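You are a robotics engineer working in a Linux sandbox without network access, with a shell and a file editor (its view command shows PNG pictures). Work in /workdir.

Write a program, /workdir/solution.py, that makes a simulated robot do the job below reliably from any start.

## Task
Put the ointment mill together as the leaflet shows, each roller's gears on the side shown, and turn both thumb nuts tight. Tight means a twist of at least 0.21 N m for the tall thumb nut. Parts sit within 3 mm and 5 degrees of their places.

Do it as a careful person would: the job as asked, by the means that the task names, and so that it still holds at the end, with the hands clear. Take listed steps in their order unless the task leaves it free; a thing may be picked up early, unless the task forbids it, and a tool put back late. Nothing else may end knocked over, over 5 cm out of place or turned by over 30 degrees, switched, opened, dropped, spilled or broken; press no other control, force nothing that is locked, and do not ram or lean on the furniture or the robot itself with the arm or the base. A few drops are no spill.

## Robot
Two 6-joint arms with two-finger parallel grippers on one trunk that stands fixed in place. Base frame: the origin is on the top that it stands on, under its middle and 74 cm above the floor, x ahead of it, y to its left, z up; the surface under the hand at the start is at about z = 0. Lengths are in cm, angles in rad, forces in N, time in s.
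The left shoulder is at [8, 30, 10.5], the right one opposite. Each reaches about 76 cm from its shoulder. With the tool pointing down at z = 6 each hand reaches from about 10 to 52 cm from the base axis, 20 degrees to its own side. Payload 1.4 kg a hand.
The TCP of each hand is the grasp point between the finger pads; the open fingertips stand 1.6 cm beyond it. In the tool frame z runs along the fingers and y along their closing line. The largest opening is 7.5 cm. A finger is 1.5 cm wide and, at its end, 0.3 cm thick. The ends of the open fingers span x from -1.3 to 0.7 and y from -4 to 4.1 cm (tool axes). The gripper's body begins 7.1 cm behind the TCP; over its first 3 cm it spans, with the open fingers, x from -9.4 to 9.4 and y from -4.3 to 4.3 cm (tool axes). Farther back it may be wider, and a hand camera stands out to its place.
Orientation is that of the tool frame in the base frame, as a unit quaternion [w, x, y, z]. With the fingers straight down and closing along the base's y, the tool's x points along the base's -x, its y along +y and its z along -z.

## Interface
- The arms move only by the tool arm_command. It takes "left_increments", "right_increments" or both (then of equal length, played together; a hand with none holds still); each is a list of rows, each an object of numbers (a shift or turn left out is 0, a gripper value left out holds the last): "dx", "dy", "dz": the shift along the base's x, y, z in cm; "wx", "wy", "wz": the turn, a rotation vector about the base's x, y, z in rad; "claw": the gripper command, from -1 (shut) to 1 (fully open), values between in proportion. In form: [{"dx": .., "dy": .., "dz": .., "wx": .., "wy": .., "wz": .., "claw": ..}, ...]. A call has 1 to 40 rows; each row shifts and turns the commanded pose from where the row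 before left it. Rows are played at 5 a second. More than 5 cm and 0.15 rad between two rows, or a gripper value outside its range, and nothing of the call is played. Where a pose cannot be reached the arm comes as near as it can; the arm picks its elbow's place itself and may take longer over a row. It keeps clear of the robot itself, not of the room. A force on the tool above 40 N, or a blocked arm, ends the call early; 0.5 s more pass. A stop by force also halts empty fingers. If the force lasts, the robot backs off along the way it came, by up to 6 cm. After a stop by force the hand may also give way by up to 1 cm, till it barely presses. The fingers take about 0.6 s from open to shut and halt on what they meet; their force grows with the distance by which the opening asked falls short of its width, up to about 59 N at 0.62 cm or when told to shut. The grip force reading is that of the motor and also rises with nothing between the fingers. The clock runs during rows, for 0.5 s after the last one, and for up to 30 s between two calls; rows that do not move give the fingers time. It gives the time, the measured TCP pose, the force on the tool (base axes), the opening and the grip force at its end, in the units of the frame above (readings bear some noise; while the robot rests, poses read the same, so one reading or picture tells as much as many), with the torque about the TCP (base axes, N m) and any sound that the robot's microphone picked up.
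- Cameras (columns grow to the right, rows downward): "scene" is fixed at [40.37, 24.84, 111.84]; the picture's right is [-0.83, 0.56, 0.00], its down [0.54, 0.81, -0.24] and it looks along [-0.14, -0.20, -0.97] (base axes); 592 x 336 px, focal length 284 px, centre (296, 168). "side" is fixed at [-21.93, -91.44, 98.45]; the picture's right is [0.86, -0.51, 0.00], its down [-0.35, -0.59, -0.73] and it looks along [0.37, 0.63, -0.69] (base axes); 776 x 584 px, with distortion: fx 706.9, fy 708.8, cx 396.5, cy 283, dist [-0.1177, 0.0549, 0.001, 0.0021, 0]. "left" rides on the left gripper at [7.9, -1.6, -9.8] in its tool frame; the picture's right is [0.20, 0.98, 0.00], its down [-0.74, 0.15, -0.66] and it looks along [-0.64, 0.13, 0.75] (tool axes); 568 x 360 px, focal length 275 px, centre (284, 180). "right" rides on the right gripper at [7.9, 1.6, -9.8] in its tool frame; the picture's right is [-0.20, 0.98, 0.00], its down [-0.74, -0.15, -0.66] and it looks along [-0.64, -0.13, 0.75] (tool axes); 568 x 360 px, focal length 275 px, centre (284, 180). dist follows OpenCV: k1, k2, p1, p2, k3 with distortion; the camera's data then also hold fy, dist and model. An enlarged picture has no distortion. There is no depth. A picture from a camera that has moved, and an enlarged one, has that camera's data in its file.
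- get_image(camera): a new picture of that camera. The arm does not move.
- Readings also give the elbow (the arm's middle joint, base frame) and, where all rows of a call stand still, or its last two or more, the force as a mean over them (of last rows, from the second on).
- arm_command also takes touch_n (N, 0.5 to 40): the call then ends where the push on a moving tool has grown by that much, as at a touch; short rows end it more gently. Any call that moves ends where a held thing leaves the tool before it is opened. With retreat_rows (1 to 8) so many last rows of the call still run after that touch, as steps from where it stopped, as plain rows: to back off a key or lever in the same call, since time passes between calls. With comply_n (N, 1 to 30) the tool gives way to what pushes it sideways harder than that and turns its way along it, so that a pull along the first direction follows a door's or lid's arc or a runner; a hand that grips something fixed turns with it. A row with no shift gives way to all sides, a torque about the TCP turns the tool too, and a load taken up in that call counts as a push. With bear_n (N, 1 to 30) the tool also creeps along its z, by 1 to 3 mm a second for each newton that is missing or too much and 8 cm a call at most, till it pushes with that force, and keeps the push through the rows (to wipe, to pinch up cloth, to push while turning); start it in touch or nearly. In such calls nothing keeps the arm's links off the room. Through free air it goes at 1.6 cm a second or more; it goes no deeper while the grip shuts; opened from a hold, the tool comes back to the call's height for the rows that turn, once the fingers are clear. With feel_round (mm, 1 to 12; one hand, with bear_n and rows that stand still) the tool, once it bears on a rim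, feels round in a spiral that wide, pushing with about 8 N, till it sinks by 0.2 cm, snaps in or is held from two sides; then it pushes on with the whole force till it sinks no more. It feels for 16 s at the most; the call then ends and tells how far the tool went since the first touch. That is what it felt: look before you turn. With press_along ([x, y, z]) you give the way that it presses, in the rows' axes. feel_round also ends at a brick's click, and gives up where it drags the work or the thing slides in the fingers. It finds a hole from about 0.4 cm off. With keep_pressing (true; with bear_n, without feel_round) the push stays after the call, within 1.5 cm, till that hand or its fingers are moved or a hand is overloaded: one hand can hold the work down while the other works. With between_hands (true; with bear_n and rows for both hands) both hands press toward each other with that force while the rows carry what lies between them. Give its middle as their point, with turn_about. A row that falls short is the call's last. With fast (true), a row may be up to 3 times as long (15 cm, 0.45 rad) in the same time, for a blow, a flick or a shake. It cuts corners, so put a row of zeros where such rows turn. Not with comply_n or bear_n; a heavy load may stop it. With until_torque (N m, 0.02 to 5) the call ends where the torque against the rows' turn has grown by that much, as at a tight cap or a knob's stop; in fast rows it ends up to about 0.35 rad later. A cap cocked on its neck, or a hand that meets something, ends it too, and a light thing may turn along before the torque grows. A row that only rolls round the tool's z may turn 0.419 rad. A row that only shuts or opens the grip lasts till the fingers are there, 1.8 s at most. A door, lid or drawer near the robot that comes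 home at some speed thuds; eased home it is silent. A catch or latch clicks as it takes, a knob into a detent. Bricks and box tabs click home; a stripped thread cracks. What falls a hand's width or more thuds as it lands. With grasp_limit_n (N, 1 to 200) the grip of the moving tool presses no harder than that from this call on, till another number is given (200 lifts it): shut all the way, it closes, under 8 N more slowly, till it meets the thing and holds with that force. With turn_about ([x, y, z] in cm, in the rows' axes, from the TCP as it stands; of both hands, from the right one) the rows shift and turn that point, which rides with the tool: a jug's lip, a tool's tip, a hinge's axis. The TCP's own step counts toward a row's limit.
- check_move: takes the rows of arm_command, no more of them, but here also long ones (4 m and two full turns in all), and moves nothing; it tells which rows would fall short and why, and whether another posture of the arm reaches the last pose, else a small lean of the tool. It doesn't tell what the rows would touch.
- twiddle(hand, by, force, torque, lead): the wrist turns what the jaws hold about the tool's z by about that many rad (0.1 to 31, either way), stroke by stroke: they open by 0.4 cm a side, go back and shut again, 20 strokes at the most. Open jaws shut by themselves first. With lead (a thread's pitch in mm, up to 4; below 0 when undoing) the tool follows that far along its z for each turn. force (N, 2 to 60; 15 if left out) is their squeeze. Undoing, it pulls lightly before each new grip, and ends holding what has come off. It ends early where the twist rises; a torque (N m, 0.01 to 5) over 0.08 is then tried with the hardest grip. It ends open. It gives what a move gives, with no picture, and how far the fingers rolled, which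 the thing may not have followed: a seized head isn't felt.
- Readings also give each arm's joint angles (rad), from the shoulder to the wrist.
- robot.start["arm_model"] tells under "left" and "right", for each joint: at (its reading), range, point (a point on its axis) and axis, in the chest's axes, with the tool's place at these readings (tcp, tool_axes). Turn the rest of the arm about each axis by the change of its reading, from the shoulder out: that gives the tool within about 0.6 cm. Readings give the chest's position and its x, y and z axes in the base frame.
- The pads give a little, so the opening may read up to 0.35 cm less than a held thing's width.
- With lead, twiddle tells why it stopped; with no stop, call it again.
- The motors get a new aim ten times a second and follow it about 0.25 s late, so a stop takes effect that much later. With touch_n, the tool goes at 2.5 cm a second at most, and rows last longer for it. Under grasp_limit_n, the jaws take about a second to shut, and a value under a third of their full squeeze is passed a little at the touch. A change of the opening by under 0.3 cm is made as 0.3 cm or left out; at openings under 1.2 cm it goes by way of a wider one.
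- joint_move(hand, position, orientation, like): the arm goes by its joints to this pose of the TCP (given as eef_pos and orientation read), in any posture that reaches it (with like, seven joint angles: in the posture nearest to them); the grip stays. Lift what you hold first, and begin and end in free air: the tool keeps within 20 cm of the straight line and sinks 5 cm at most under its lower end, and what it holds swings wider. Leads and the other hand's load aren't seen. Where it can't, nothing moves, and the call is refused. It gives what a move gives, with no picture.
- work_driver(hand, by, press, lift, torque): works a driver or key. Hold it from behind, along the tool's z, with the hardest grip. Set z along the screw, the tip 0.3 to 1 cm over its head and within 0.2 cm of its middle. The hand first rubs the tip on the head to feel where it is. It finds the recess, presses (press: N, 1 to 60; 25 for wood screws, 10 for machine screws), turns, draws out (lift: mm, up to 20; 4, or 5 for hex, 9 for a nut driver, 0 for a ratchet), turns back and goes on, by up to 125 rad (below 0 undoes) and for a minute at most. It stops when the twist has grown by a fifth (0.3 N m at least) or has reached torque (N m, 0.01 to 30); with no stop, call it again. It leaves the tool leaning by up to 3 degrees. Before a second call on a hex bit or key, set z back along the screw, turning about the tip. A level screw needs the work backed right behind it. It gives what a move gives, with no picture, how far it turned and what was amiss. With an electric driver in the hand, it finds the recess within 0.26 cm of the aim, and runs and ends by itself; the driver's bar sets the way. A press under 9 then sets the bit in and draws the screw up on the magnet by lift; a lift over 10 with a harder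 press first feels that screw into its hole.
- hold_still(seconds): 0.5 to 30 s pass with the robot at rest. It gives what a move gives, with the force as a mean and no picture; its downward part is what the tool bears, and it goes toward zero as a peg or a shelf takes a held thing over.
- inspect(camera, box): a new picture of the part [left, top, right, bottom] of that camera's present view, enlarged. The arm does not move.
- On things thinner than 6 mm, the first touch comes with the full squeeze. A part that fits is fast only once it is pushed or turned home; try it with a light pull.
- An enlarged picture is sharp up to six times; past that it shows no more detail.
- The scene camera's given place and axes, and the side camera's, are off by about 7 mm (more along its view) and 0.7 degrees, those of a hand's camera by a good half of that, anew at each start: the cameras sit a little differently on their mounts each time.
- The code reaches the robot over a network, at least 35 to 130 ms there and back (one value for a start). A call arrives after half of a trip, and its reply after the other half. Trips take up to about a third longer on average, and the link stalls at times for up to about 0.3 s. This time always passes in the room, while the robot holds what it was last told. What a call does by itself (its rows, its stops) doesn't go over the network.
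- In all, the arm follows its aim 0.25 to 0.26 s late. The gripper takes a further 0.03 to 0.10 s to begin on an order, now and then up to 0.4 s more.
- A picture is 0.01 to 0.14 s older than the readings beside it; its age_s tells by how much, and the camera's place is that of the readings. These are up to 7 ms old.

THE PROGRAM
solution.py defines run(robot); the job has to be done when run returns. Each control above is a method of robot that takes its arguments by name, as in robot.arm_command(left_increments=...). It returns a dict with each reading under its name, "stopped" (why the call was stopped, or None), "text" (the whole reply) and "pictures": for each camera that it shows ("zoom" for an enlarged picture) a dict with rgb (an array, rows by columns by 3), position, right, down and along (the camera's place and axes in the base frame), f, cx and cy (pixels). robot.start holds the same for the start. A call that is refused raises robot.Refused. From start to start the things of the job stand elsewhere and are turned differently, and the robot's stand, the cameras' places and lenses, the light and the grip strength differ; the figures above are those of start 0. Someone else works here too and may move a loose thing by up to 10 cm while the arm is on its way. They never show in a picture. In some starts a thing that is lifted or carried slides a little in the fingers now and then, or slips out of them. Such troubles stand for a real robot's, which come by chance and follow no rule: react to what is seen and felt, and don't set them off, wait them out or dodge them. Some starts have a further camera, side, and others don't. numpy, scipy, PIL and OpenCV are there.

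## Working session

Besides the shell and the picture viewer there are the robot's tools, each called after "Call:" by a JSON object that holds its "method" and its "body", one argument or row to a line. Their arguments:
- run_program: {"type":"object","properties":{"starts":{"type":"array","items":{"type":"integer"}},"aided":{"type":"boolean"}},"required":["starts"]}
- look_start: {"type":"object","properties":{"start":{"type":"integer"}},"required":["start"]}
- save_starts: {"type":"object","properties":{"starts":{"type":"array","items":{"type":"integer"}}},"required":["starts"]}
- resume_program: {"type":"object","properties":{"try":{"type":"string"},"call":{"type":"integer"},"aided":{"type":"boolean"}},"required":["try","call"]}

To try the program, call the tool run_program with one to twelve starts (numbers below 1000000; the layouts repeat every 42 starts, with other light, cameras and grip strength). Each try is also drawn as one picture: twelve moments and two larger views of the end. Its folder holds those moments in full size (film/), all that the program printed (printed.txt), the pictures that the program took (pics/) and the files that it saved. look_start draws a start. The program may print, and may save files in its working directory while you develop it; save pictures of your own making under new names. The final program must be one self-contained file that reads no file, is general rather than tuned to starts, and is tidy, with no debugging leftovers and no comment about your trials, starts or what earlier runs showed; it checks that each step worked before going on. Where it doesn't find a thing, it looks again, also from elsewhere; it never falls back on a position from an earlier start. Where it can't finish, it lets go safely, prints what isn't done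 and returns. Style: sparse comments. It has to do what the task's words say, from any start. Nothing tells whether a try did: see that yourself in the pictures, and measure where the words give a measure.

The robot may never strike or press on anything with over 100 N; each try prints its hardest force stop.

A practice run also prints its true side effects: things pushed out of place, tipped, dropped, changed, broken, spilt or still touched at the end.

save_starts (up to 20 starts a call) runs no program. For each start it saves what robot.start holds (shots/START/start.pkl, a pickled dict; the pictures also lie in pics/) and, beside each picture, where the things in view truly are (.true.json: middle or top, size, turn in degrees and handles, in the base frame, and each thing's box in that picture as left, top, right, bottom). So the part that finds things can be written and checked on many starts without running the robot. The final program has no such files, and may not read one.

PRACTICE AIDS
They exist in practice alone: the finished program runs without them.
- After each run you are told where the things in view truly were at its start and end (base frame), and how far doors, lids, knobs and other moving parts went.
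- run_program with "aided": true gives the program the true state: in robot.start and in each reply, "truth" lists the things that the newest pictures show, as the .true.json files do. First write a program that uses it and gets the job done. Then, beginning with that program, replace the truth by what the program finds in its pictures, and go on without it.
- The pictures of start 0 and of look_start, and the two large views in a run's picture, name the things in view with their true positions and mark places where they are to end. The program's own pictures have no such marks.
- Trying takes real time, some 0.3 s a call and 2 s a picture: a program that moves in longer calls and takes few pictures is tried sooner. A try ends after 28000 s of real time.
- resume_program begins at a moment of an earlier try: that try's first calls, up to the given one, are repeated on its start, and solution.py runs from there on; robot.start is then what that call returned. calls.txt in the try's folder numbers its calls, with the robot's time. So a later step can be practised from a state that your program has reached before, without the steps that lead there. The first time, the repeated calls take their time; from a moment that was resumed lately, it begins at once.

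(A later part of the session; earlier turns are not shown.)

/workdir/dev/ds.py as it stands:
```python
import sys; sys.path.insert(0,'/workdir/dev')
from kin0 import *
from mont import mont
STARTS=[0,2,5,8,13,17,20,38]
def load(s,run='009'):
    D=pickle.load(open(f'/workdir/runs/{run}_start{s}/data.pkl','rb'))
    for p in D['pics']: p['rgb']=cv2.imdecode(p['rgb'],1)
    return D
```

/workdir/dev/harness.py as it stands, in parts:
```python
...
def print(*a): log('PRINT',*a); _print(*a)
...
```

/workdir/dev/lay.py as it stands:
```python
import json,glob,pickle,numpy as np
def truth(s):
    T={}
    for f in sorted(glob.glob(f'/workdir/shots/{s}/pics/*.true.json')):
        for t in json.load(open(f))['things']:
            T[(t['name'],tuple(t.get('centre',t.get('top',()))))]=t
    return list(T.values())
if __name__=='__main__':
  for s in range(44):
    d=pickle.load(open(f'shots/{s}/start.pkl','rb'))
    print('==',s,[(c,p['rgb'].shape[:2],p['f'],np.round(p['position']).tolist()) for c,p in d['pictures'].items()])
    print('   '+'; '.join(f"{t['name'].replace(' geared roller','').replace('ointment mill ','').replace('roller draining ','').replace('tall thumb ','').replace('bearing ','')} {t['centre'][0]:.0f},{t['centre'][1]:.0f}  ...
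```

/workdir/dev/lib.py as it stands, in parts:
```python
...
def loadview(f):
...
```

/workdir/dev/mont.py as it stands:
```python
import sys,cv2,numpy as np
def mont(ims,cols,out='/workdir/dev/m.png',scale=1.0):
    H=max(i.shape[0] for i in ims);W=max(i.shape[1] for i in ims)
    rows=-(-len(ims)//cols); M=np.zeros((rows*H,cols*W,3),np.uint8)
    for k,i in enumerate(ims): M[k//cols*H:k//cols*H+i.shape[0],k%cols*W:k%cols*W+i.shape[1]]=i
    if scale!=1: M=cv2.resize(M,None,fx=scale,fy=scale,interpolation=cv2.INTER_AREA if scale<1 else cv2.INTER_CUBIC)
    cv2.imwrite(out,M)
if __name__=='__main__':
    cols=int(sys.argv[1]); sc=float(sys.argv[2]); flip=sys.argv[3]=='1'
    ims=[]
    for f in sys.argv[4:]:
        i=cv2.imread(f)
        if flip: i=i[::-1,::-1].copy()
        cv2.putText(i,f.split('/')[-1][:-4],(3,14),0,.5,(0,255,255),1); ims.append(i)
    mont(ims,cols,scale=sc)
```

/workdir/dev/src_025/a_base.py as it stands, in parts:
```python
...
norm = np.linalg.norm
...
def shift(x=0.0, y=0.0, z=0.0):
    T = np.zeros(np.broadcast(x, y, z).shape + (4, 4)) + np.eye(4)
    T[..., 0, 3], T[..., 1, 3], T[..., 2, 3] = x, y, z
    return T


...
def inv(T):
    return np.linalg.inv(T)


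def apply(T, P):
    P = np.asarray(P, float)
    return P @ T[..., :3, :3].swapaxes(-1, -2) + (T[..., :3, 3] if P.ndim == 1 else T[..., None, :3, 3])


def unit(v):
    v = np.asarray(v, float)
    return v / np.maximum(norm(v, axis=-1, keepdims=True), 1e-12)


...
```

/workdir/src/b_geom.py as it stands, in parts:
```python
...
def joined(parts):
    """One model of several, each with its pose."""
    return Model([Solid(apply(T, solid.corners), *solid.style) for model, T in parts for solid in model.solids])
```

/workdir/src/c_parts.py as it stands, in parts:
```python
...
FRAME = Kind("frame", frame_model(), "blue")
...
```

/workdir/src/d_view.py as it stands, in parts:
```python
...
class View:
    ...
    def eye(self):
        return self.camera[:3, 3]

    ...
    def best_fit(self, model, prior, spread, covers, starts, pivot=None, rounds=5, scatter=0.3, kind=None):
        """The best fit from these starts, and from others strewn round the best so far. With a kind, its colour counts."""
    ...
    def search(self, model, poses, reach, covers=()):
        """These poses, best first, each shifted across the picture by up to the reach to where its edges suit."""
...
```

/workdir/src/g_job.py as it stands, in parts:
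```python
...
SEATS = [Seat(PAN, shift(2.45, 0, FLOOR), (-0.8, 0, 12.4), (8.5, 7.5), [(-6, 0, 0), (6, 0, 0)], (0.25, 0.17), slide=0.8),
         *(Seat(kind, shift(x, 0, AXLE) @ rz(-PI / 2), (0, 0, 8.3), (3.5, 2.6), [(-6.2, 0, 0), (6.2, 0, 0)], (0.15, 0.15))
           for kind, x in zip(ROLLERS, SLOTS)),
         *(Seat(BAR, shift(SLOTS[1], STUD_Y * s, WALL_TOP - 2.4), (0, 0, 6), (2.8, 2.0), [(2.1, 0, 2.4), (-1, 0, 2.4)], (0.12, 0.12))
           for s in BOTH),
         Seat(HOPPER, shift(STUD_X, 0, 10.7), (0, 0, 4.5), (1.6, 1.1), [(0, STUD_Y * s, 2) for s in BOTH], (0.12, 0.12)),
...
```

```bash
cd /workdir && cat dev/harness.py; W=170 ./lg 28 160 '^16[5-9][0-9]' | ./fl | head -70
```

```text
# ================================================================ dev harness
import pickle as _pk, time as _tm, os as _os, glob as _gl, json as _js, traceback as _tb
np.set_printoptions(precision=2,suppress=True,linewidth=200)
_L=open('log.txt','w'); _S=dict(clock=0,calls=0,n=0,truth={},wr=[],bench=None)
CFG=globals().get('CFG',{})
def log(*a): _L.write(f"{_S['clock']:.0f}#{_S['calls']} "+' '.join(' '.join(map(str,a)).split()).replace('[ ','[')+'\n'); _L.flush()
_print=print
def print(*a): log('PRINT',*a); _print(*a)
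class _Proxy:
    def __init__(s,r): s._r=r; s.start=r.start; s.Refused=r.Refused
    def __getattr__(s,k):
        f=getattr(s._r,k)
        def g(**kw):
            r=f(**kw); _S['calls']+=1; _S['clock']=r.get('clock',_S['clock']); _S['reply']=r
            if r.get('truth'): _S['truth']=r['truth']
            if r.get('stopped'): log('STOPPED',r['stopped'])
            for key in r:
                if key not in('stopped','text','taken','truth','pictures','clock') and not key.startswith(('left_','right_','chest')) and not key.startswith('stop') and 'joints allow' not in key and 'times;' not in key: log('KEY',key,r[key])
            return r
        return g
def _wrap(cls,name):
    def deco(f):
        old=getattr(cls,name,None)
        if old: setattr(cls,name,lambda s,*a,**k:f(old,s,*a,**k))
    return deco
def _name(model): return next((k.name for k in (FRAME,RACK,LEAFLET,*LOOSE) if k.model is model),'?')
def _dots(im,view,model,T,covers,k=1,good=(0,255,0)):
    P,uv,n=view.edges(model,T,covers)
    if len(P)<1: return 0
    o,w=view.steps(uv,n,3); ok=((abs(o)<1.2)&(w>.3)).any(1)
    for q,g in zip(uv,ok): cv2.circle(im,tuple(int(v) for v in (q*k-.5)*16),12,good if g else (0,0,255),-1,cv2.LINE_AA,4)
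    return len(P)
def _fit(old,s,model,prior,spread,covers=(),*a,**k):
    _S['depth']=_S.get('depth',0)+1
    try: T,share,_=found=old(s,model,prior,spread,covers,*a,**k)
    finally: _S['depth']-=1
    if type(s) is View and not _S['depth']:
        if not hasattr(s,'im'): _S['n']+=1; s.no=_S['n']; s.fits=[]; s.im=((cv2.resize(s.rgb[...,::-1],None,fx=1.5,fy=1.5,interpolation=cv2.INTER_CUBIC)/255)**.7*255).astype(np.uint8)
        n=_dots(s.im,s,model,T,covers,1.5,(0,255,0) if model is FRAME.model else (255,255,0)); cv2.imwrite(f'v{s.no:03d}.jpg',s.im[::-1,::-1])
        m=shift(*apply(prior,model.middle)); d=gap(m,T@inv(prior)@m); kind=next((k for k in LOOSE if k.model is model),None)
        log(f'  fit v{s.no} {_name(model)} q{share*100:.0f} n{n}',f'p{s.painted(kind,T,covers)*100:.0f}' if kind else '',d[:3],np.round(d[3:]*1e3).astype(int))
        if hasattr(s,'info'):
            C=inv(s.camera); s.fits.append(dict(name=_name(model),prior=C@prior,T=C@T,share=share,covers=[(_name(m),C@X,g) for m,X,g in covers]))
            _pk.dump(dict(s.info,fits=s.fits,png=cv2.imencode('.png',s.rgb)[1],camera=s.camera,colour=s.table_colour),open(f'v{s.no:03d}.pkl','wb'))
    return found
_wrap(View,'fit')(_fit); _wrap(View,'best_fit')(_fit)
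@_wrap(Bench,'look')
def _f(old,s,arm,*a,**k):
    v=old(s,arm,*a,**k); v.info=dict(side=arm.side,opening=arm.opening,mount=arm.mount,read=arm.read,truth=_S['truth'],frame=s.frame.T,load=arm.load and arm.load.kind.name); return v
@_wrap(Arm,'trim')
def _f(old,s,goal,points,*a,**k):
    e=lambda:(apply(s.tool,points)-apply(goal,points)).mean(0); e0=e(); n=old(s,goal,points,*a,**k); log('  trim',k,e0,'->',e(),n); return n
@_wrap(Arm,'follow')
def _f(old,s,path,*a,**k):
    old(s,path,*a,**k); log('  follow',s.name[0],len(path),s.tool[:3,3].round(1),'err',(s.tool-s.fk(path[-1]))[:3,3],np.round((s.q-path[-1])*1e3).astype(int),'w',s.opening)
@_wrap(Arm,'play')
def _f(old,s,aims,*a,**k):
    import sys; b=s.read; a0=s.aim; who=sys._getframe(2).f_code.co_name; loc=sys._getframe(2).f_locals
    try: return old(s,aims,*a,**k)
    finally: _S['wr'].append(dict(t=_S['clock'],arm=s.name,who=who,before=b,aim0=a0,aims=np.array(aims)[-12:],after=s.read,sag=s.sag(s.q),F=s.force,M=s.moment,load=s.load and s.load.kind.name,w=s.load and s.load.kind.weight,hold=s.hold,step=loc.get('step')))
def _yaw(T): return np.degrees(np.arctan2(T[1,0],T[0,0]))
def _cmp(b):
    out=[]
    for t in b.things:
        key={'red roller':'red g','yellow roller':'yellow','green roller':'green'}.get(t.kind.name,t.kind.name)
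        tr=[u for u in b.robot.start.get('truth',[]) if key in u['name']]; c=apply(t.T,t.model.middle)
        if tr: u=min(tr,key=lambda u:norm(c-u['centre'])); out.append(f"{key}{(c-u['centre'])[:2].round(1)}{(_yaw(t.T)-u['yaw']+45)%90-45:.0f}")
        else: out.append(f'{key}@{c[:2].round(1)}{_yaw(t.T):.0f}')
    return ' '.join(out)
@_wrap(Bench,'identify')
def _f(old,s,plan,*a,**k):
    t0=_tm.process_time(); r=old(s,plan,*a,**k); im=plan.rgb[...,::-1].copy(); _S['n']+=1
    _pk.dump((plan.eye,cv2.imencode('.png',plan.rgb)[1],np.packbits(plan.seen),plan.table_colour),open(f"plan{_S['n']:03d}.pkl",'wb'))
    for t in s.things: _dots(im,plan,t.model,t.T,())
    cv2.imwrite(f"v{_S['n']:03d}.jpg",im); log('identify v%d'%_S['n'],f'{_tm.process_time()-t0:.0f}s missing',[k.name for k in r],_cmp(s)); return r
@_wrap(Bench,'route')
def _f(old,s,*a,**k):
    t0=_tm.process_time()
    try: return old(s,*a,**k)
    finally:
        if _tm.process_time()-t0>1: log('  route time',round(_tm.process_time()-t0,1))
@_wrap(Bench,'calibrate')
def _f(old,s):
    m=[a.mount for a in s.arms]; old(s)
    for a,x in zip(s.arms,m): log('calib',np.round(a.offset*1e3),gap(x,a.mount)*[1,1,1,1e3,1e3,1e3])
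    log(_cmp(s))
def _key(kind): return {'red roller':'red g','yellow roller':'yellow','green roller':'green'}.get(kind.name,kind.name)
def _true(b,kind,T):
    """truth of the thing (relative to the frame) and the error of T against it"""
    tr=[u for u in _S['truth'] if _key(kind) in u['name']]; fr=[u for u in [*_S['truth'],*b.robot.start.get('truth',[])] if 'frame' in u['name']]
    if not tr or not fr: return ''
    c=apply(T,kind.model.middle)-b.frame.T[:3,3]; o=np.array(fr[0]['centre'])*(1,1,0); u=min(tr,key=lambda u:norm(c+o-u['centre']))
    return f"TRUE {(u['centre']-o).round(1)} yaw {u['yaw']:.0f} tilt {u.get('tilt')} mine-true {(c+o-u['centre']).round(1)} myaw {_yaw(T):.0f} frame {fr[0]['centre'][:2]} {fr[0]['yaw']:.0f}"
@_wrap(Job,'next_move')
def _f(old,s,thing,*a,**k):
    r=old(s,thing,*a,**k); log('MOVE',thing.kind.name,r[0].name,'grip',r[1][:3,3].round(1),r[1][:3,2],'from',thing.T[:3,3].round(1),'tilt',round(np.degrees(np.arccos(min(1,thing.T[2,2])))),'to',r[2].args[-1][:3,3].round(1),round(r[2].args[-1][2,2],2),getattr(r[2].func,'__name__','fit')); return r
@_wrap(Job,'grips')
def _f(old,s,arm,thing,*a,**k):
    r=old(s,arm,thing,*a,**k)
    if len(a)<3 or a[2]<.1: log('  grips',arm.name,np.flatnonzero(np.isfinite(r[0]))[:12])
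    return r
@_wrap(Bench,'inspect_load')
def _f(old,s,arm,*a,**k):
    r=old(s,arm,*a,**k); log('  load',(inv(s.frame.T)@arm.tool@arm.hold)[:3,3],_true(s,arm.load.kind,arm.tool@arm.hold),'F',arm.force.round(0)); return r
@_wrap(Job,'check')
def _f(old,s,arm,thing,*a,**k):
    n=_S['n']
    try: return old(s,arm,thing,*a,**k)
    finally: log('CHECK',thing.kind.name,thing.fitted,'looks',_S['n']-n,_true(s,thing.kind,thing.T))
@_wrap(Arm,'claw')
def _f(old,s,*a,**k):
    T=s.tool; old(s,*a,**k); log('  claw',a,s.opening,(s.tool-T)[:3,3])
@_wrap(Arm,'dip')
def _f(old,s,d,*a,**k):
    T=s.tool; old(s,d,*a,**k); log('  dip',round(d,2),(s.tool-T)[:3,3])
@_wrap(Arm,'jiggle')
def _f(old,s,m,*a,**k):
    T=s.tool; old(s,m,*a,**k); log('  jiggle',np.round(a,2),(s.tool-T)[:3,3],np.round(m*1e3).astype(int))
@_wrap(Job,'withstands')
def _f(old,s,arm,nut):
    c=_S['calls']; r=old(s,arm,nut); log('TWIST',r,_S['calls']-c,arm.moment[2],'z %.2f'%nut.T[2,3],_true(s,NUT,nut.T)[:32]); return r
@_wrap(Bench,'hunt')
def _f(old,s,thing):
    arm=s.arms[int(apply(thing.T,thing.model.middle)[1]<0)]; T0=thing.T; t0=_tm.process_time(); n=_S['n']; _S['hunt']=[]
    try: old(s,thing)
    finally:
        _S['depth']=0; V=_S.pop('hunt')
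        _pk.dump(dict(kind=thing.kind.name,T0=T0,T=thing.T,known=[(t.kind.name,t.T) for t in s.known],truth=_S['truth'],side=arm.side,opening=arm.opening,
            views=[(cv2.imencode('.png',v.rgb)[1],v.camera,v.table_colour,[(_name(m),X,g) for m,X,g in c]) for v,c in V]),open(f'hunt{n:03d}.pkl','wb'))
        for v,c in V: v.fit(thing.model,thing.T,[.01]*3+[.001]*3,c)
        log('HUNT',n,thing.kind.name,thing in s.things,f'{_tm.process_time()-t0:.0f}s tilt',round(np.degrees(np.arccos(np.clip(thing.T[2,2],-1,1)))),_true(s,thing.kind,thing.T))
@_wrap(View,'mute')
def _f(old,s,kind,covers): _S['depth']=1; _S['hunt'].append((s,covers)); old(s,kind,covers)
@_wrap(Job,'measure')
def _f(old,s,*a,**k): _S['found']=old(s,*a,**k); return _S['found']
def _exc(old,s,*a,**k):
    try: return old(s,*a,**k)
    except Trouble: raise
    except Exception: log('EXC',[f'{f.name}:{f.lineno}' for f in _tb.extract_tb(__import__('sys').exc_info()[2]) if f.name not in('_f','<lambda>','_exc')],_tb.format_exc().splitlines()[-1]); raise
for _n in('install','prepare','regroup'): _wrap(Job,_n)(_exc)
@_wrap(Plan,'refit')
def _f(old,s,model,T,reach,*a):
    r=old(s,model,T,reach,*a)
    if reach>1: log('FRAMEFIT',gap(T,r.T),r.share)
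    return r
Trouble.__init__=lambda s,m:(Exception.__init__(s,m),log('TROUBLE',m))[0]
class _P(_pk.Pickler):
    def persistent_id(s,o):
        for k,v in _NAMED.items():
            if o is v: return k
        if isinstance(o,type) and globals().get(o.__name__) is o: return 'cls:'+o.__name__
class _U(_pk.Unpickler):
    def persistent_load(s,k): return globals()[k[4:]] if k.startswith('cls:') else _NAMED[k]
_NAMED={k:v for k,v in globals().items() if isinstance(v,Kind)}
_NAMED.update({k+'.m':v.model for k,v in list(_NAMED.items())})
def checkpoint(b,tag):
    keep={k:vars(b.plan).pop(k) for k in('colours','image','slopes','table') if k in vars(b.plan)}
    _P(open(f"ck_{_S['clock']}.pkl",'wb')).dump((b,b.robot.start,_S['calls'],_S['n'],_S['reply'].get('left_eef_pos'),_S['reply'].get('right_eef_pos'))); vars(b.plan).update(keep)
    log('CHECKPOINT',tag,f'cpu {_tm.process_time():.0f}')
_run=globals().get('run')
def run(robot):
    r=_NAMED['robot']=_Proxy(robot); b=None
    if robot.start.get('clock',1)>0:
        c=robot.start['clock']
        for f in sorted(_gl.glob('/workdir/runs/*/ck_*.pkl'),key=lambda f:abs(float(f.split('ck_')[1][:-4])-c)):
            b,r.start,_S['calls'],_S['n'],pl,pr=_U(open(f,'rb')).load()
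            if norm(np.r_[pl,pr]-np.r_[robot.start['left_eef_pos'],robot.start['right_eef_pos']])<.5: break
        log('resumed',f,c); _S['clock']=c; _S['reply']=robot.start
    try: main(r,b)
    except BaseException: log('EXC',[f'{f.name}:{f.lineno}' for f in _tb.extract_tb(__import__('sys').exc_info()[2]) if f.name not in('_f','<lambda>')],_tb.format_exc().splitlines()[-1]); _print(_tb.format_exc()[-100:])
    finally:
        _pk.dump(_S['wr'],open('wr.pkl','wb')); log('END cpu',round(_tm.process_time()),'rss',__import__('resource').getrusage(0).ru_maxrss//1000)
1658 follow l 38 [-3.7 50.6 26. ] w 1.51
1669 follow r 46 [14.9 -9.1 7.2] w 3.36
1671 claw (np.float64(5.6),) 5.57 [0.04 -0. 0.01]
1672 fit v164 bearing bar q64 n197 p83 [-0.41 -0.2 0.27] [-1 9 4]
1679 follow r 5 [16. -9.5 5.2] w 5.57
1680 fit v165 bearing bar q81 n197 p79 [-0.11 0.02 -0.09] [-3 -1 0]
1683 follow r 4 [15.7 -9.6 2.3] w 5.57
1684 fit v166 bearing bar q84 n195 p81 [-0.09 0.05 0.05] [-7 0 3]
1684 trim {} [0.04 -0.1 0.1 ] -> [0.04 -0.1 0.1 ] 0
1686 claw (0,) 3.6 [0.01 -0.03 0. ]
1688 follow r 6 [15.7 -9.8 6.7] w 3.6
1689 fit v167 bearing bar q82 n159 p77 [-0.04 -0. -0.01] [1 0 8]
1689 load [-14.81 -20.41 5.23] TRUE [-12.7 -20.9 5.1] yaw 58 tilt 90 
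1694 follow r 14 [27.4 -12.1 30.2] w 3.6
1695 fit v168 bearing bar q82 n159 p78 [0.01 -0.01 -0.01] [-3 0 0]
1695 load [-5.16 -25.41 26.68] TRUE [-4.9 -24.1 27.7] yaw -148 tilt 47 
1695 grips left [0 1 2 3 4 16 17 18 19 20 32 33]
1695 grips right [52 53 54 55 57 58 59 60 61 62 66 67]
1695 grips left [0 1 2 3 4 16 17 18 19 20 32 33]
1695 grips right [0 1 2 15 16 17 18 31 32 33]
1695 MOVE bearing bar left grip [-4.6 -0. 4.2] [0.34 0. -0.94] from [24.7 -10. 26.7] tilt 47 to [31.9 9.3 9.1] 1.0 fit_in
1705 follow l 38 [24. -0.9 31.7] w 1.51
1706 claw (np.float64(5.0),) 4.99 [-0.03 -0.02 0.01]
1707 fit v169 bearing bar q58 n86 p73 [1.69 -1.71 0.32] [0 -1 66]
1710 follow l 2 [23.4 -1.7 30.7] w 4.99
1711 fit v170 bearing bar q76 n139 p48 [-0.17 0.74 0.43] [-8 -1 -3]
1714 follow l 3 [22.6 -2.9 29.2] w 4.99
1715 fit v171 bearing bar q78 n147 p43 [0.18 0.09 0.03] [-3 1 -4]
1715 trim {} [-0.1 -0.1 -0.03] -> [-0.1 -0.1 -0.03] 0
1717 claw (0,) 1.36 [-0.02 -0. -0.01]
1718 claw (np.float64(5.6),) 5.6 [0.14 0.21 0.46]
1721 follow r 7 [25. -14.6 34.1] w 5.6
1722 fit v172 bearing bar q80 n69 p70 [-0. 0. -0.03] [1 2 -1]
1722 load [-5.02 -23.59 27.43] TRUE [-5. -23.8 27.3] yaw -146 tilt 46 
1733 follow r 44 [-4.1 -52.5 24.6] w 5.6
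1738 follow l 11 [27.1 9.2 19.2] w 1.36
1739 fit v173 ? q50 n439 [-0.35 -0.4 0.54] [11 -5 -1]
1739 fit v173 bearing bar q80 n69 p82 [-0.01 0. 0. ] [-2 1 -1]
1739 load [2.68 -5.76 14.65] TRUE [1.5 -7.7 15.5] yaw -91 tilt 1 
1742 follow l 3 [27.2 9.2 16.6] w 1.36
1743 fit v174 ? q46 n414 [-0.09 -0.19 -0.09] [3 3 12]
1743 fit v174 bearing bar q82 n69 p74 [-0.01 -0. -0. ] [-2 2 0]
1743 load [2.43 -6.22 12.71] TRUE [1.1 -8.2 13.5] yaw -91 tilt 0 
1743 trim {} [-0.02 -0.04 0.1 ] -> [-0.02 -0.04 0.1 ] 0
1743 trim {'coast': True} [-0.11 0.09 0.81] -> [-0.11 0.09 0.81] 0
1745 dip 1.54 [0.1 -0.09 -0.83]
1746 fit v175 ? q44 n432 [0.04 -0.15 0.12] [2 2 1]
1746 fit v175 bearing bar q82 n68 p76 [-0.01 0. 0.02] [-1 -2 0]
1746 load [2.44 -6.19 11.8 ] TRUE [1.1 -8.2 12.6] yaw -91 tilt 2 
1755 jiggle [0.02 0.7 ] [-0.42 0.01 -0.25] [-2 0 0 -2 4 12]
1756 fit v176 ? q40 n450 [-0.01 -0.11 0.18] [1 3 5]
1756 fit v176 bearing bar q81 n68 p80 [0. 0. 0.01] [1 -2 0]
1756 load [1.94 -6.12 11.48] TRUE [0.6 -8.2 12.2] yaw -91 tilt 3 
1765 jiggle [0.02 1.1 ] [0.04 -0.08 0. ] [11 0 0 -28 12 7]
1766 fit v177 ? q39 n451 [0.05 -0.06 0.1 ] [-2 2 9]
1766 fit v177 bearing bar q83 n68 p77 [-0. -0. 0.] [0 0 0]
1766 load [1.95 -6.17 11.45] TRUE [0.6 -8.3 12.2] yaw -90 tilt 3 
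1768 dip -1.12 [-0.19 0.17 0.99]
1769 fit v178 ? q45 n455 [-0.04 0.06 -0.05] [15 -5 2]
1769 fit v178 bearing bar q83 n68 p76 [0. -0.01 0. ] [-1 1 0]
1769 load [1.91 -6.12 12.68] TRUE [0.5 -8.2 13.3] yaw -90 tilt 1 
1771 trim {} [-0.41 -0.01 0.05] -> [-0.07 -0.27 -0.19] 1
1772 trim {'coast': True} [-0.15 -0.14 0.53] -> [0.01 0.01 0.51] 1
1773 fit v179 ? q44 n423 [0.13 -0.21 -0.08] [0 -7 3]
1773 fit v179 bearing bar q80 n68 p77 [-0.01 -0. 0. ] [0 0 0]
1773 load [2.44 -6.21 12.41] TRUE [1. -8.2 13. ] yaw -90 tilt 1 
1773 trim {} [0.09 -0.12 -0.19] -> [0.09 -0.12 -0.19] 0
1773 trim {'coast': True} [0.01 0.01 0.51] -> [0.01 0.01 0.51] 0
1775 dip 1.22 [-0.33 -0.08 -0.66]
1776 fit v180 ? q42 n444 [0.02 -0.15 0.13] [4 -1 -7]
```

```bash
cd /workdir && grep -E "FRAMEFIT|load |HUNT|DROP|calib" runs/028_start160/log.txt | awk -F'#' '$1>1150 && $1<1750 || /calib/' | sed 's/ F \[.*//; s/#[0-9]* / /' | cut -c1-190 | tail -32; tail -30 runs/028_start160/printed.txt | cut -c1-250
```

```text
1226 load [2.42 6.3 9.28] TRUE [2.5 6.3 11. ] yaw -91 tilt 1 mine-true [-0.2 0. 0.1] myaw 1 frame [30.4, 15.0] -90
1296 load [6.36 -36.53 4.12] TRUE [6.7 -36.3 6.1] yaw 175 tilt 3 mine-true [0.4 -0.1 -0.2] myaw -93 frame [30.4, 15.0] -90
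1303 DROP bearing bar
1320 FRAMEFIT [0.01 0.05 -0. 0. -0. -0.02] 0.6929233756947953
1320 FRAMEFIT [-0.01 -0.01 -0. 0. 0. 0. ] 0.7248519218303088
1334 FRAMEFIT [0.01 0.05 -0. 0. -0. -0.02] 0.6935370353038998
1334 FRAMEFIT [-0.01 -0.01 -0. 0. 0. 0. ] 0.7256158363540637
1351 FRAMEFIT [0.01 0.05 -0. 0. -0. -0.02] 0.6927691812148543
1351 FRAMEFIT [-0.01 -0.01 -0. 0. 0. 0. ] 0.7248519218303088
1362 FRAMEFIT [0.01 0.05 -0. 0. -0. -0.02] 0.6930491226823962
1362 FRAMEFIT [-0.01 -0.01 -0. 0. 0. 0. ] 0.7248519218303088
1390 HUNT 140 bearing bar True 25s tilt 87 TRUE [3.3 -1.1 11.2] yaw 24 tilt 90 mine-true [0.1 0.1 -0.1] myaw -18 frame [30.4, 15.0] -90
1442 load [3.11 -1.95 16.68] TRUE [3.3 -1.1 15.8] yaw 144 tilt 90 mine-true [0.4 0.9 1. ] myaw -17 frame [30.4, 15.0] -90
1451 load [-7.25 -13.5 24.7 ] TRUE [-8.1 -16.1 26. ] yaw 128 tilt 38 mine-true [1.7 1.5 0.2] myaw -143 frame [30.4, 15.0] -90
1483 load [-8.47 -15.18 24.46] TRUE [-8.2 -16.2 25.9] yaw 128 tilt 37 mine-true [0.6 -0.1 -0. ] myaw -144 frame [30.4, 15.0] -90
1499 load [-7.73 -18.34 4.45] TRUE [-7.6 -18.4 6.1] yaw 117 tilt 0 mine-true [0.3 -0.1 0.1] myaw -152 frame [30.4, 15.0] -90
1554 load [-6.34 -17.59 6.6 ] TRUE [-7.4 -18.8 6. ] yaw 117 tilt 1 mine-true [1.4 1.1 2.4] myaw -151 frame [30.4, 15.0] -90
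1574 FRAMEFIT [0.01 0.06 -0. 0. 0. -0.02] 0.7025416439986047
1574 FRAMEFIT [-0.01 -0.02 -0. 0. 0. 0. ] 0.7306047093190677
1589 FRAMEFIT [0.01 0.05 -0. 0. 0. -0.02] 0.6995618994443195
1589 FRAMEFIT [-0.01 -0.02 -0. 0. 0. 0. ] 0.7306311992819586
1606 FRAMEFIT [0.01 0.05 -0. 0. 0. -0.02] 0.6995434462163631
1606 FRAMEFIT [-0.01 -0.02 -0. 0. 0. 0. ] 0.7306058078666903
1617 FRAMEFIT [0.01 0.05 -0. 0. 0. -0.02] 0.6987174142433284
1617 FRAMEFIT [-0.01 -0.04 -0. 0. 0. 0. ] 0.7322864734600187
1638 HUNT 162 bearing bar True 10s tilt 79 TRUE [-12.6 -20.7 0.7] yaw -8 tilt 90 mine-true [0.4 -0.2 0.2] myaw -103 frame [30.4, 15.0] -90
1689 load [-14.81 -20.41 5.23] TRUE [-12.7 -20.9 5.1] yaw 58 tilt 90 mine-true [0.1 -0.2 0.1] myaw -102 frame [30.4, 15.0] -90
1695 load [-5.16 -25.41 26.68] TRUE [-4.9 -24.1 27.7] yaw -148 tilt 47 mine-true [0.8 -0.2 0.2] myaw -41 frame [30.4, 15.0] -90
1722 load [-5.02 -23.59 27.43] TRUE [-5. -23.8 27.3] yaw -146 tilt 46 mine-true [1. 1.3 1.4] myaw -39 frame [30.4, 15.0] -90
1739 load [2.68 -5.76 14.65] TRUE [1.5 -7.7 15.5] yaw -91 tilt 1 mine-true [1.3 2. 0.9] myaw 1 frame [30.4, 15.0] -90
1743 load [2.43 -6.22 12.71] TRUE [1.1 -8.2 13.5] yaw -91 tilt 0 mine-true [1.4 2.1 1. ] myaw 1 frame [30.4, 15.0] -90
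1746 load [2.44 -6.19 11.8 ] TRUE [1.1 -8.2 12.6] yaw -91 tilt 2 mine-true [1.5 2.1 1. ] myaw 1 frame [30.4, 15.0] -90
{kind.name} is not where it was seen")
<run_path>.Trouble: the bearing bar is not where it was seen
```

```bash
cd /workdir && grep -E "calib|follow l|fit v[0-9]+ (\?|frame)" runs/028_start160/log.txt | sed 's/err.*] w/w/; s/#[0-9]* / /' | awk '/follow l/{l=1;a=$0;next} l{print a " || " $0; l=0}' | cut -c1-130 | tail -24; python3 dev/mont.py 2 0.8 0 runs/028_start160/v{169,173}.jpg
```

```text
653 follow l 5 [31.2 15.4 9.2] w 4.03 || 654 fit v69 ? q74 n404 [0.01 -0.02 0.01] [-1 2 -2]
659 follow l 7 [27.5 16.1 12.5] w 5.83 || 660 fit v70 ? q86 n396 [0.3 0.15 -0.4 ] [-3 1 -4]
722 follow l 29 [26.9 15.2 17.4] w 4.03 || 723 fit v77 ? q31 n199 [-0.03 -0.18 -0.02] [1 0 -7]
726 follow l 6 [27.8 14.8 14.3] w 4.03 || 726 fit v78 ? q26 n146 [-0.45 0.16 0.1 ] [-7 2 -2]
728 follow l 2 [27.8 14.8 14.3] w 4.03 || 730 fit v79 ? q51 n112 [1.38 0.2 -0.24] [1 -6 10]
732 follow l 3 [27.4 15. 14.3] w 4.03 || 733 fit v80 ? q75 n151 [0.47 0.27 0.03] [-13 -2 4]
736 follow l 4 [27.8 14.7 14.9] w 4.03 || 737 fit v81 ? q68 n178 [-0.02 0.08 0.2 ] [-4 -5 -9]
765 follow l 5 [27.1 15.3 13.3] w 4.03 || 766 fit v86 ? q84 n264 [0.06 0.08 -0.16] [-6 -2 -2]
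781 follow l 5 [26.9 15. 9.2] w 4.03 || 782 fit v90 ? q80 n332 [-0.04 -0.05 0.02] [-3 5 0]
786 follow l 7 [23.6 14.6 12.8] w 5.83 || 787 fit v91 ? q83 n444 [0.23 0.08 -0.04] [3 8 3]
1053 follow l 17 [-3.5 50.6 25.6] w 5.02 || 1085 fit v110 ? q0 n0 [0. -0. 0.] [0 0 0]
1181 follow l 16 [35.1 21.9 19.3] w 1.36 || 1182 fit v122 ? q80 n182 [0.16 0.34 1.19] [0 -11 11]
1184 follow l 2 [35.4 21.9 16.8] w 1.36 || 1185 fit v123 ? q81 n191 [0.02 -0.03 -0.01] [4 3 -4]
1194 follow l 4 [35.4 22. 15.1] w 1.36 || 1196 fit v126 ? q82 n144 [0. 0.01 -0.14] [-7 2 -3]
1230 follow l 7 [35. 21.9 18.2] w 3.36 || 1231 fit v130 ? q83 n151 [-0.13 0.17 0.01] [2 -2 3]
1381 follow l 30 [30. 17.3 27.3] w 4.96 || 1382 fit v141 ? q79 n605 [-0.27 -0.19 0.24] [1 -4 2]
1385 follow l 9 [29.5 12.4 28.8] w 4.96 || 1386 fit v142 ? q78 n691 [0.13 0.75 0.31] [-3 -3 5]
1389 follow l 8 [30.6 14.7 25.2] w 4.96 || 1390 fit v143 ? q80 n534 [-0.04 -0.48 -0.23] [-2 6 -2]
1637 follow l 38 [21. 4.9 18.2] w 1.51 || 1638 fit v163 ? q80 n283 [0.4 0.93 0.55] [-3 4 6]
1738 follow l 11 [27.1 9.2 19.2] w 1.36 || 1739 fit v173 ? q50 n439 [-0.35 -0.4 0.54] [11 -5 -1]
1742 follow l 3 [27.2 9.2 16.6] w 1.36 || 1743 fit v174 ? q46 n414 [-0.09 -0.19 -0.09] [3 3 12]
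1926 follow l 2 [27.5 9.6 16.7] w 1.36 || 1927 fit v205 ? q45 n448 [0.04 -0.12 0.14] [8 2 6]
2168 follow l 17 [-3.6 50.7 25.7] w 3.36 || 2199 fit v234 ? q77 n628 [-0.35 0.15 0.08] [0 0 5]
2311 follow l 17 [-3.8 50.7 25.8] w 6.47 || 2341 fit v244 ? q76 n604 [-0.41 0.16 0.09] [1 -1 9]
```

View /workdir/dev/m.png

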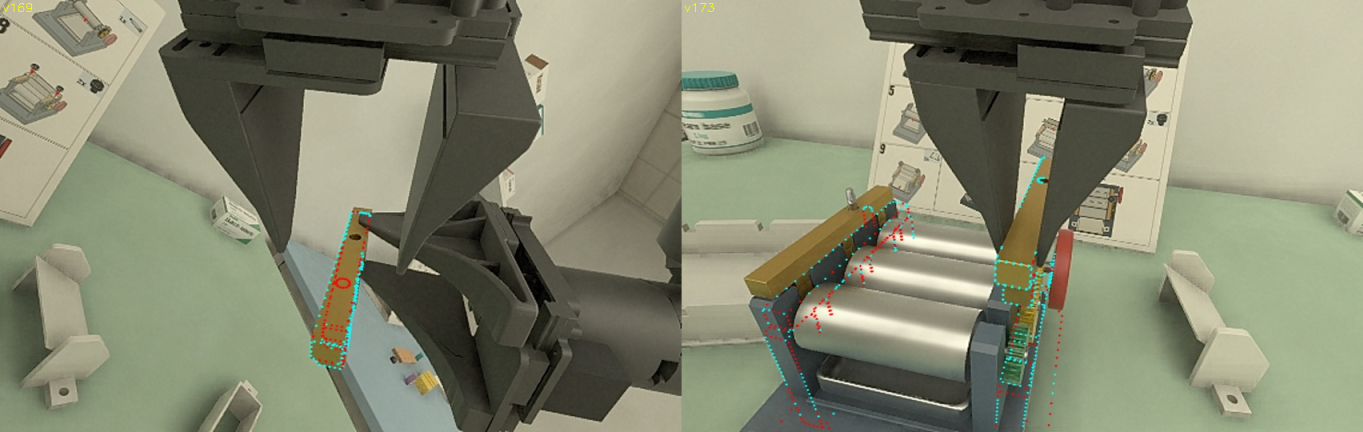

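```bash
cd /workdir && grep -l "anc_0\|anc_" dev/*.py; cat dev/lib.py; for f in $(grep -l "anc_" dev/*.py); do echo "## $f"; cat $f; done; cat dev/t26.py | head -40
```

```text
dev/t25.py
dev/t26.py
import sys,time,glob,pickle; sys.path.insert(0,'/workdir/dev')
from ds import load,STARTS,mont
from lay import truth
for f in sorted(glob.glob('/workdir/src/*.py')): exec(compile(open(f).read(),f,'exec'))
np.set_printoptions(precision=2,suppress=True,linewidth=180)
def dots(view,model,T,covers=(),k=1,im=None,good=(0,255,0)):
    if im is None: im=((cv2.resize(view.rgb[...,::-1],None,fx=k,fy=k,interpolation=cv2.INTER_CUBIC)/255)**.6*255).astype(np.uint8)
    P,uv,n=view.edges(model,T,covers)
    o,w=view.steps(uv,n,3); ok=((abs(o)<1.2)&(w>.3)).any(1)
    for q,g in zip(uv,ok): cv2.circle(im,tuple(int(v) for v in (q*k-.5)*16),14,good if g else (0,0,255),-1,cv2.LINE_AA,4)
    return im
def toolpose(r,h):
    w,x,y,z=r[h+'_orientation']; return pose(Rotation.from_quat([x,y,z,w]).as_matrix(),r[h+'_eef_pos'])
def loadplan(f):
    eye,png,seen,col=pickle.load(open(f,'rb')); p=Plan(eye); p.rgb=cv2.imdecode(png,1); p.seen=np.unpackbits(seen)[:p.seen.size].reshape(p.seen.shape)>0; p.table_colour=col; return p
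KINDS={k.name:k for k in (FRAME,RACK,LEAFLET,*LOOSE)}
def loadview(f):
    d=pickle.load(open(f,'rb')); v=View(cv2.imdecode(d['png'],1),d['camera'],275,(284,180)); v.table_colour=d['colour']; v.d=d; v.file=f
    for x in d['fits']:
        x['covers']=[(KINDS[n].model if n in KINDS else hand_model(d['side'],round(max(d['opening'],0)*5)/5)[1],v.camera@X,g) for n,X,g in x['covers']]
        x['T']=v.camera@x['T']; x['prior']=v.camera@x['prior']
    c=d['fits'][0]['covers']
    if c: v.fingers=v.silhouette(*c[0][:2])
    return v
## dev/t25.py
exec(open('/workdir/dev/lib.py').read())
@functools.lru_cache(None)
def mill(idx): return joined([(FRAME.model,np.eye(4))]+[(SEATS[i].kind.model,SEATS[i].T) for i in idx])
def key(kind): return {'red roller':'red g','yellow roller':'yellow','green roller':'green'}.get(kind.name,kind.name)
out=[]
for d in sorted(glob.glob(f'/workdir/runs/{sys.argv[1]}')):
  cnt=collections.Counter()
  for f in sorted(glob.glob(d+'/v*.pkl')):
    D=pickle.load(open(f,'rb'))
    if D['load'] not in('bearing bar','hopper','thumb nut','chute') or D['fits'][0]['name']!='frame' or len(D['fits'])<3: continue
    v=loadview(f); a,s,_=v.d['fits'][:3]; K=KINDS[D['load']]; F=a['prior']; L=s['T']
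    fr=[u for u in D['truth'] if 'frame' in u['name']]; tr=[u for u in D['truth'] if key(K) in u['name']]
    if not fr or not tr: continue
    c=apply(inv(F)@L,K.model.middle); u=min(tr,key=lambda u:norm(apply(L,K.model.middle)-u['centre'])); true=np.array(u['centre'])-np.array(fr[0]['centre'])*(1,1,0)
    tag=(K.name,c[1]>0 if K in(BAR,NUT) else 0); cnt[tag]+=1
    if cnt[tag] not in(1,3,5): continue
    on={}
    for k,(m,X,g) in enumerate(a['covers']):
        for i,S in enumerate(SEATS[:7]):
            if S.kind.model is m and g==0 and norm((inv(F)@X-S.T)[:3,3])<.5: on[i]=k
    row=dict(f=f,tag=tag,raw=c-true,res=[])
    for use in ((),(4,5,6),(1,2,3,4,5,6)):
        idx=tuple(i for i in use if i in on); M=mill(idx); cov=[x for k,x in enumerate(a['covers']) if k not in [on[i] for i in idx]]
        t0=time.time(); m=v.best_fit(M,F,[.4]*3+[.012]*3,cov,[F]+v.search(M,[F],1,cov)*bool(use)); row['res'].append((m.share,m.count,*(apply(inv(m.T)@L,K.model.middle)-true),time.time()-t0))
    out.append(row)
pickle.dump(out,open(f'/workdir/dev/anc_{sys.argv[1][:3]}.pkl','wb')); print(len(out))
## dev/t26.py
import pickle,numpy as np,glob
np.set_printoptions(precision=2,suppress=True)
R=sum((pickle.load(open(f,'rb')) for f in glob.glob('/workdir/dev/anc_*.pkl')),[])
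for tag in sorted({r['tag'] for r in R}):
    X=np.array([r['res'] for r in R if r['tag']==tag]); raw=np.array([r['raw'] for r in R if r['tag']==tag]); print(tag[0],int(tag[1]),len(X),'raw sd',raw.std(0))
    for k in range(X.shape[1]): x=X[:,k]; print('   ',k,'share',np.percentile(x[:,0],[5,50]),'n',np.percentile(x[:,1],[5,50]).round(),'mean',x[:,2:5].mean(0),'sd',x[:,2:5].std(0),'max',abs(x[:,2:4]-x[:,2:4].mean(0)).max(0),'t',x[:,5].mean().round(1))
import pickle,numpy as np,glob
np.set_printoptions(precision=2,suppress=True)
R=sum((pickle.load(open(f,'rb')) for f in glob.glob('/workdir/dev/anc_*.pkl')),[])
for tag in sorted({r['tag'] for r in R}):
    X=np.array([r['res'] for r in R if r['tag']==tag]); raw=np.array([r['raw'] for r in R if r['tag']==tag]); print(tag[0],int(tag[1]),len(X),'raw sd',raw.std(0))
    for k in range(X.shape[1]): x=X[:,k]; print('   ',k,'share',np.percentile(x[:,0],[5,50]),'n',np.percentile(x[:,1],[5,50]).round(),'mean',x[:,2:5].mean(0),'sd',x[:,2:5].std(0),'max',abs(x[:,2:4]-x[:,2:4].mean(0)).max(0),'t',x[:,5].mean().round(1))
```

```bash
cd /workdir && cat > dev/t28.py <<'E'
exec(open('/workdir/dev/lib.py').read())
@functools.lru_cache(None)
def mill(idx): return joined([(FRAME.model,np.eye(4))]+[(SEATS[i].kind.model,SEATS[i].T) for i in idx])
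R=np.random.default_rng(1); out=[]
def anchor(v,M,T,cov):
    res=[]
    for reach in (1,3):
        poses=shift(*np.outer(unit(T[:3,3]-v.eye),np.linspace(1-reach,reach-1,2*reach-1)))@T
        found=v.best_fit(M,T,[.4*reach]*3+[.012]*3,cov,[T,*v.search(M,poses,reach,cov)[:3]])
        res.append(found)
    return res
fs=sorted(glob.glob(f'/workdir/runs/{sys.argv[1]}/v*.pkl')); R.shuffle(fs)
for f in fs:
    D=pickle.load(open(f,'rb'))
    a=D['fits'][0]
    if a['name']!='frame' or int(f[-7:-4])<20 or a['share']<.6: continue
    v=loadview(f); a=v.d['fits'][0]; F=a['T']; on={}; P=a['prior']
    for k,(m,X,g) in enumerate(a['covers']):
        for i,S in enumerate(SEATS[:7]):
            if i>3 and S.kind.model is m and g==0 and norm((inv(P)@X-S.T)[:3,3])<.5: on[i]=k
    M=mill(tuple(sorted(on))); cov=[x for k,x in enumerate(a['covers']) if k not in on.values()]
    d=shift(*R.normal(0,1.2,3)); mid=M.middle
    cov0=[(m,X if g else F@inv(P)@X,g) for m,X,g in cov]; cov=[(m,X if g else d@X,g) for m,X,g in cov0]
    ref=v.best_fit(M,F,[.4]*3+[.012]*3,cov0,[F]); t0=time.time()
    res=anchor(v,M,d@F,cov)
    out.append((ref.share,ref.count,norm(d[:3,3]),*[x for m in res for x in (m.share,m.count,norm(apply(m.T-ref.T,(2.5,0,11))))],time.time()-t0))
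    if len(out)==int(sys.argv[2]): break
X=np.array(out); pickle.dump(X,open('/workdir/dev/anc2.pk','wb'))
print('ref share',np.percentile(X[:,0],[0,2,10,50]),'count',np.percentile(X[:,1],[0,2,10,50]),'t',X[:,-1].mean())
for k in (3,6):
    ok=X[:,k+2]<.6; print(k,'ok',ok.mean(),'ok shares',np.percentile(X[ok,k],[0,2,10,50]),'bad shares',np.percentile(X[~ok,k],[50,80,90,97,100]))
print(X[X[:,8]>.6][:20])
E
python3 dev/t28.py '027*' 200
```

```text
ref share [0.63 0.68 0.73 0.8 ] count [ 49.    87.84 129.8  233.5 ] t 0.717070187330246
3 ok 0.335 ok shares [0.56 0.59 0.69 0.77] bad shares [0.43 0.51 0.55 0.61 0.67]
6 ok 0.765 ok shares [0.52 0.57 0.67 0.77] bad shares [0.49 0.58 0.64 0.67 0.72]
[[  0.77 157.     3.7    0.3  265.     3.83   0.49 117.     1.57   0.81]
 [  0.86 185.     2.94   0.41 157.     2.61   0.42 147.     2.57   0.45]
 [  0.71 610.     3.07   0.49 344.     2.37   0.51 333.     3.3    0.73]
 [  0.74 344.     3.5    0.28 194.     3.37   0.44 226.     2.24   0.38]
 [  0.75 332.     2.25   0.54 311.     1.78   0.65 290.     0.95   0.62]
 [  0.73  88.     1.86   0.46 247.     1.83   0.53 217.     1.25   0.96]
 [  0.8  248.     2.67   0.37 220.     2.66   0.51 172.     2.52   0.48]
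 [  0.72 392.     1.73   0.46 264.     1.     0.4  229.     2.49   0.49]
 [  0.74 239.     2.99   0.43 152.     2.98   0.62 128.     4.82   0.43]
 [  0.73 446.     2.57   0.36 311.     2.68   0.44 402.     1.22   0.5 ]
 [  0.76  80.     3.66   0.45 176.     3.95   0.49 211.     4.45   0.72]
 [  0.83 137.     2.44   0.44 178.     1.92   0.56 123.     0.74   0.6 ]
 [  0.78 298.     1.72   0.48 206.     1.39   0.5  235.     1.14   0.43]
 [  0.81 203.     1.83   0.5  276.     1.48   0.49 281.     1.48   0.52]
 [  0.83 167.     1.52   0.43 242.     1.29   0.64 186.     0.79   0.47]
 [  0.74 179.     2.66   0.47 130.     2.11   0.52 103.     2.21   0.34]
 [  0.8  179.     2.21   0.36 363.     2.44   0.39 382.     2.91   0.53]
 [  0.78 157.     2.26   0.38 155.     2.76   0.45 243.     2.02   0.67]
 [  0.77 382.     1.92   0.41 378.     0.96   0.45 417.     2.43   0.57]
 [  0.84 135.     2.49   0.52 171.     2.46   0.54 180.     2.23   0.51]]
```

```bash
cd /workdir && python3 - <<'E'
s=open('dev/t28.py').read()
a=s.index('def anchor'); b=s.index('fs=sorted')
s=s[:a]+'''def anchor(v,M,T,cov):
    def near(T0):
        c=[(m,X if g else T0@inv(T)@X,g) for m,X,g in cov]
        return v.best_fit(M,T0,[.4]*3+[.012]*3,c,[T0,*v.search(M,[T0],1,c)])
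    first=found=near(T)
    if found.share<.72:
        poses=shift(*np.outer(unit(apply(T,M.middle)-v.eye),np.arange(-2.4,2.5,.6)))@T
        found=max(first,*map(near,v.search(M,poses,3,cov)[:int(sys.argv[3])]),key=lambda m:m.share+.05*(m is first))
    return first,found
'''+s[b:]
s=s.replace("print(X[X[:,8]>.6][:20])","print(X[X[:,8]>.6][:10]); s=X[:,2]<2.5; print('small',(X[s,8]<.6).mean())")
open('dev/t28.py','w').write(s)
E
python3 dev/t28.py '027*' 200 4 & python3 dev/t28.py '027*' 200 9 > /tmp/o9; wait; cat /tmp/o9
```

```text
Still running in the background as job /tmp/bash_jobs.1000/1edc0f912d56 (pid 12380).
```

```bash
sleep 200; cat /tmp/bash_jobs.1000/1edc0f912d56/stdout /tmp/o9; top -bn1 | head -12
```

```text
ref share [0.63 0.66 0.72 0.8 ] count [ 49.    88.82 130.4  234.  ] t 2.4176664614677428
3 ok 0.35 ok shares [0.37 0.45 0.65 0.77] bad shares [0.43 0.5  0.54 0.57 0.7 ]
6 ok 0.865 ok shares [0.57 0.64 0.71 0.79] bad shares [0.46 0.55 0.61 0.73 0.83]
[[  0.74 344.     3.5    0.29 189.     3.32   0.45 248.     1.45   1.35]
 [  0.75  94.     1.86   0.45 249.     1.96   0.45 249.     1.96   4.5 ]
 [  0.75 237.     2.99   0.45 152.     3.02   0.45 152.     3.02   1.41]
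 [  0.76  80.     3.66   0.45 176.     3.94   0.53 221.     5.02   4.4 ]
 [  0.81 138.     2.44   0.44 175.     1.88   0.54 127.     1.35   5.17]
 [  0.85 119.     2.43   0.36 169.     2.68   0.65 131.     1.3    3.89]
 [  0.78 157.     2.26   0.38 175.     2.71   0.48 235.     3.36   1.48]
 [  0.84 136.     2.49   0.52 173.     2.58   0.52 173.     2.58   2.5 ]
 [  0.79 140.     3.65   0.13 325.     3.68   0.37 200.     2.55   2.07]
 [  0.65 239.     2.73   0.35 264.     2.94   0.83 229.     0.74   5.96]]
small 0.9230769230769231
ref share [0.63 0.66 0.72 0.8 ] count [ 49.    84.92 131.9  234.  ] t 3.4870313799381254
3 ok 0.335 ok shares [0.43 0.54 0.69 0.78] bad shares [0.43 0.51 0.55 0.6  0.72]
6 ok 0.935 ok shares [0.56 0.68 0.72 0.79] bad shares [0.53 0.62 0.68 0.8  0.86]
[[  0.75  94.     1.86   0.46 249.     1.96   0.57 200.     2.37   8.52]
 [  0.74 239.     2.99   0.43 152.     2.98   0.57 164.     4.2    3.36]
 [  0.76  80.     3.66   0.45 176.     3.95   0.53 221.     5.02   8.16]
 [  0.8  140.     3.65   0.17 273.     3.33   0.38 202.     2.46   3.07]
 [  0.66 240.     2.73   0.39 270.     3.13   0.86 216.     0.74  11.4 ]
 [  0.83 257.     2.81   0.36 354.     3.1    0.49 320.     1.92   3.25]
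 [  0.78 106.     3.85   0.23 272.     3.92   0.45 146.     5.99  10.34]
 [  0.76 224.     2.66   0.4  341.     3.29   0.5  331.     2.71   2.23]
 [  0.76  92.     2.17   0.64 174.     2.09   0.64 174.     2.09   3.1 ]
 [  0.74 133.     3.81   0.26 236.     3.79   0.44 213.     1.12   1.84]]
small 0.9743589743589743
ref share [0.63 0.66 0.72 0.8 ] count [ 49.    84.92 131.9  234.  ] t 3.4870313799381254
3 ok 0.335 ok shares [0.43 0.54 0.69 0.78] bad shares [0.43 0.51 0.55 0.6  0.72]
6 ok 0.935 ok shares [0.56 0.68 0.72 0.79] bad shares [0.53 0.62 0.68 0.8  0.86]
[[  0.75  94.     1.86   0.46 249.     1.96   0.57 200.     2.37   8.52]
 [  0.74 239.     2.99   0.43 152.     2.98   0.57 164.     4.2    3.36]
 [  0.76  80.     3.66   0.45 176.     3.95   0.53 221.     5.02   8.16]
 [  0.8  140.     3.65   0.17 273.     3.33   0.38 202.     2.46   3.07]
 [  0.66 240.     2.73   0.39 270.     3.13   0.86 216.     0.74  11.4 ]
 [  0.83 257.     2.81   0.36 354.     3.1    0.49 320.     1.92   3.25]
 [  0.78 106.     3.85   0.23 272.     3.92   0.45 146.     5.99  10.34]
 [  0.76 224.     2.66   0.4  341.     3.29   0.5  331.     2.71   2.23]
 [  0.76  92.     2.17   0.64 174.     2.09   0.64 174.     2.09   3.1 ]
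 [  0.74 133.     3.81   0.26 236.     3.79   0.44 213.     1.12   1.84]]
small 0.9743589743589743
top - 11:51:41 up 12:28,  0 users,  load average: 1.59, 2.41, 2.11
Tasks: 80 total, 1 running, 78 sleep, 0 d-sleep, 0 stopped, 1 zombie
%Cpu(s):  0.0 us,  2.4 sy,  0.0 ni, 95.2 id,  2.4 wa,  0.0 hi,  0.0 si,  0.0 st 
MiB Mem :   3984.7 total,   3305.3 free,    427.9 used,    547.5 buff/cache     
MiB Swap:      0.0 total,      0.0 free,      0.0 used.   3556.8 avail Mem 

  PID USER      PR  NI    VIRT    RES    SHR S  %CPU  %MEM     TIME+ COMMAND
    1 root      10 -10   67584  14324   9960 S   4.9   0.4   5:55.06 process_a+
    2 root      20   0       0      0      0 S   0.0   0.0   0:00.02 kthreadd
    3 root      20   0       0      0      0 S   0.0   0.0   0:00.00 pool_work+
    4 root       0 -20       0      0      0 I   0.0   0.0   0:00.00 kworker/R+
    5 root       0 -20       0      0      0 I   0.0   0.0   0:00.00 kworker/R+
```

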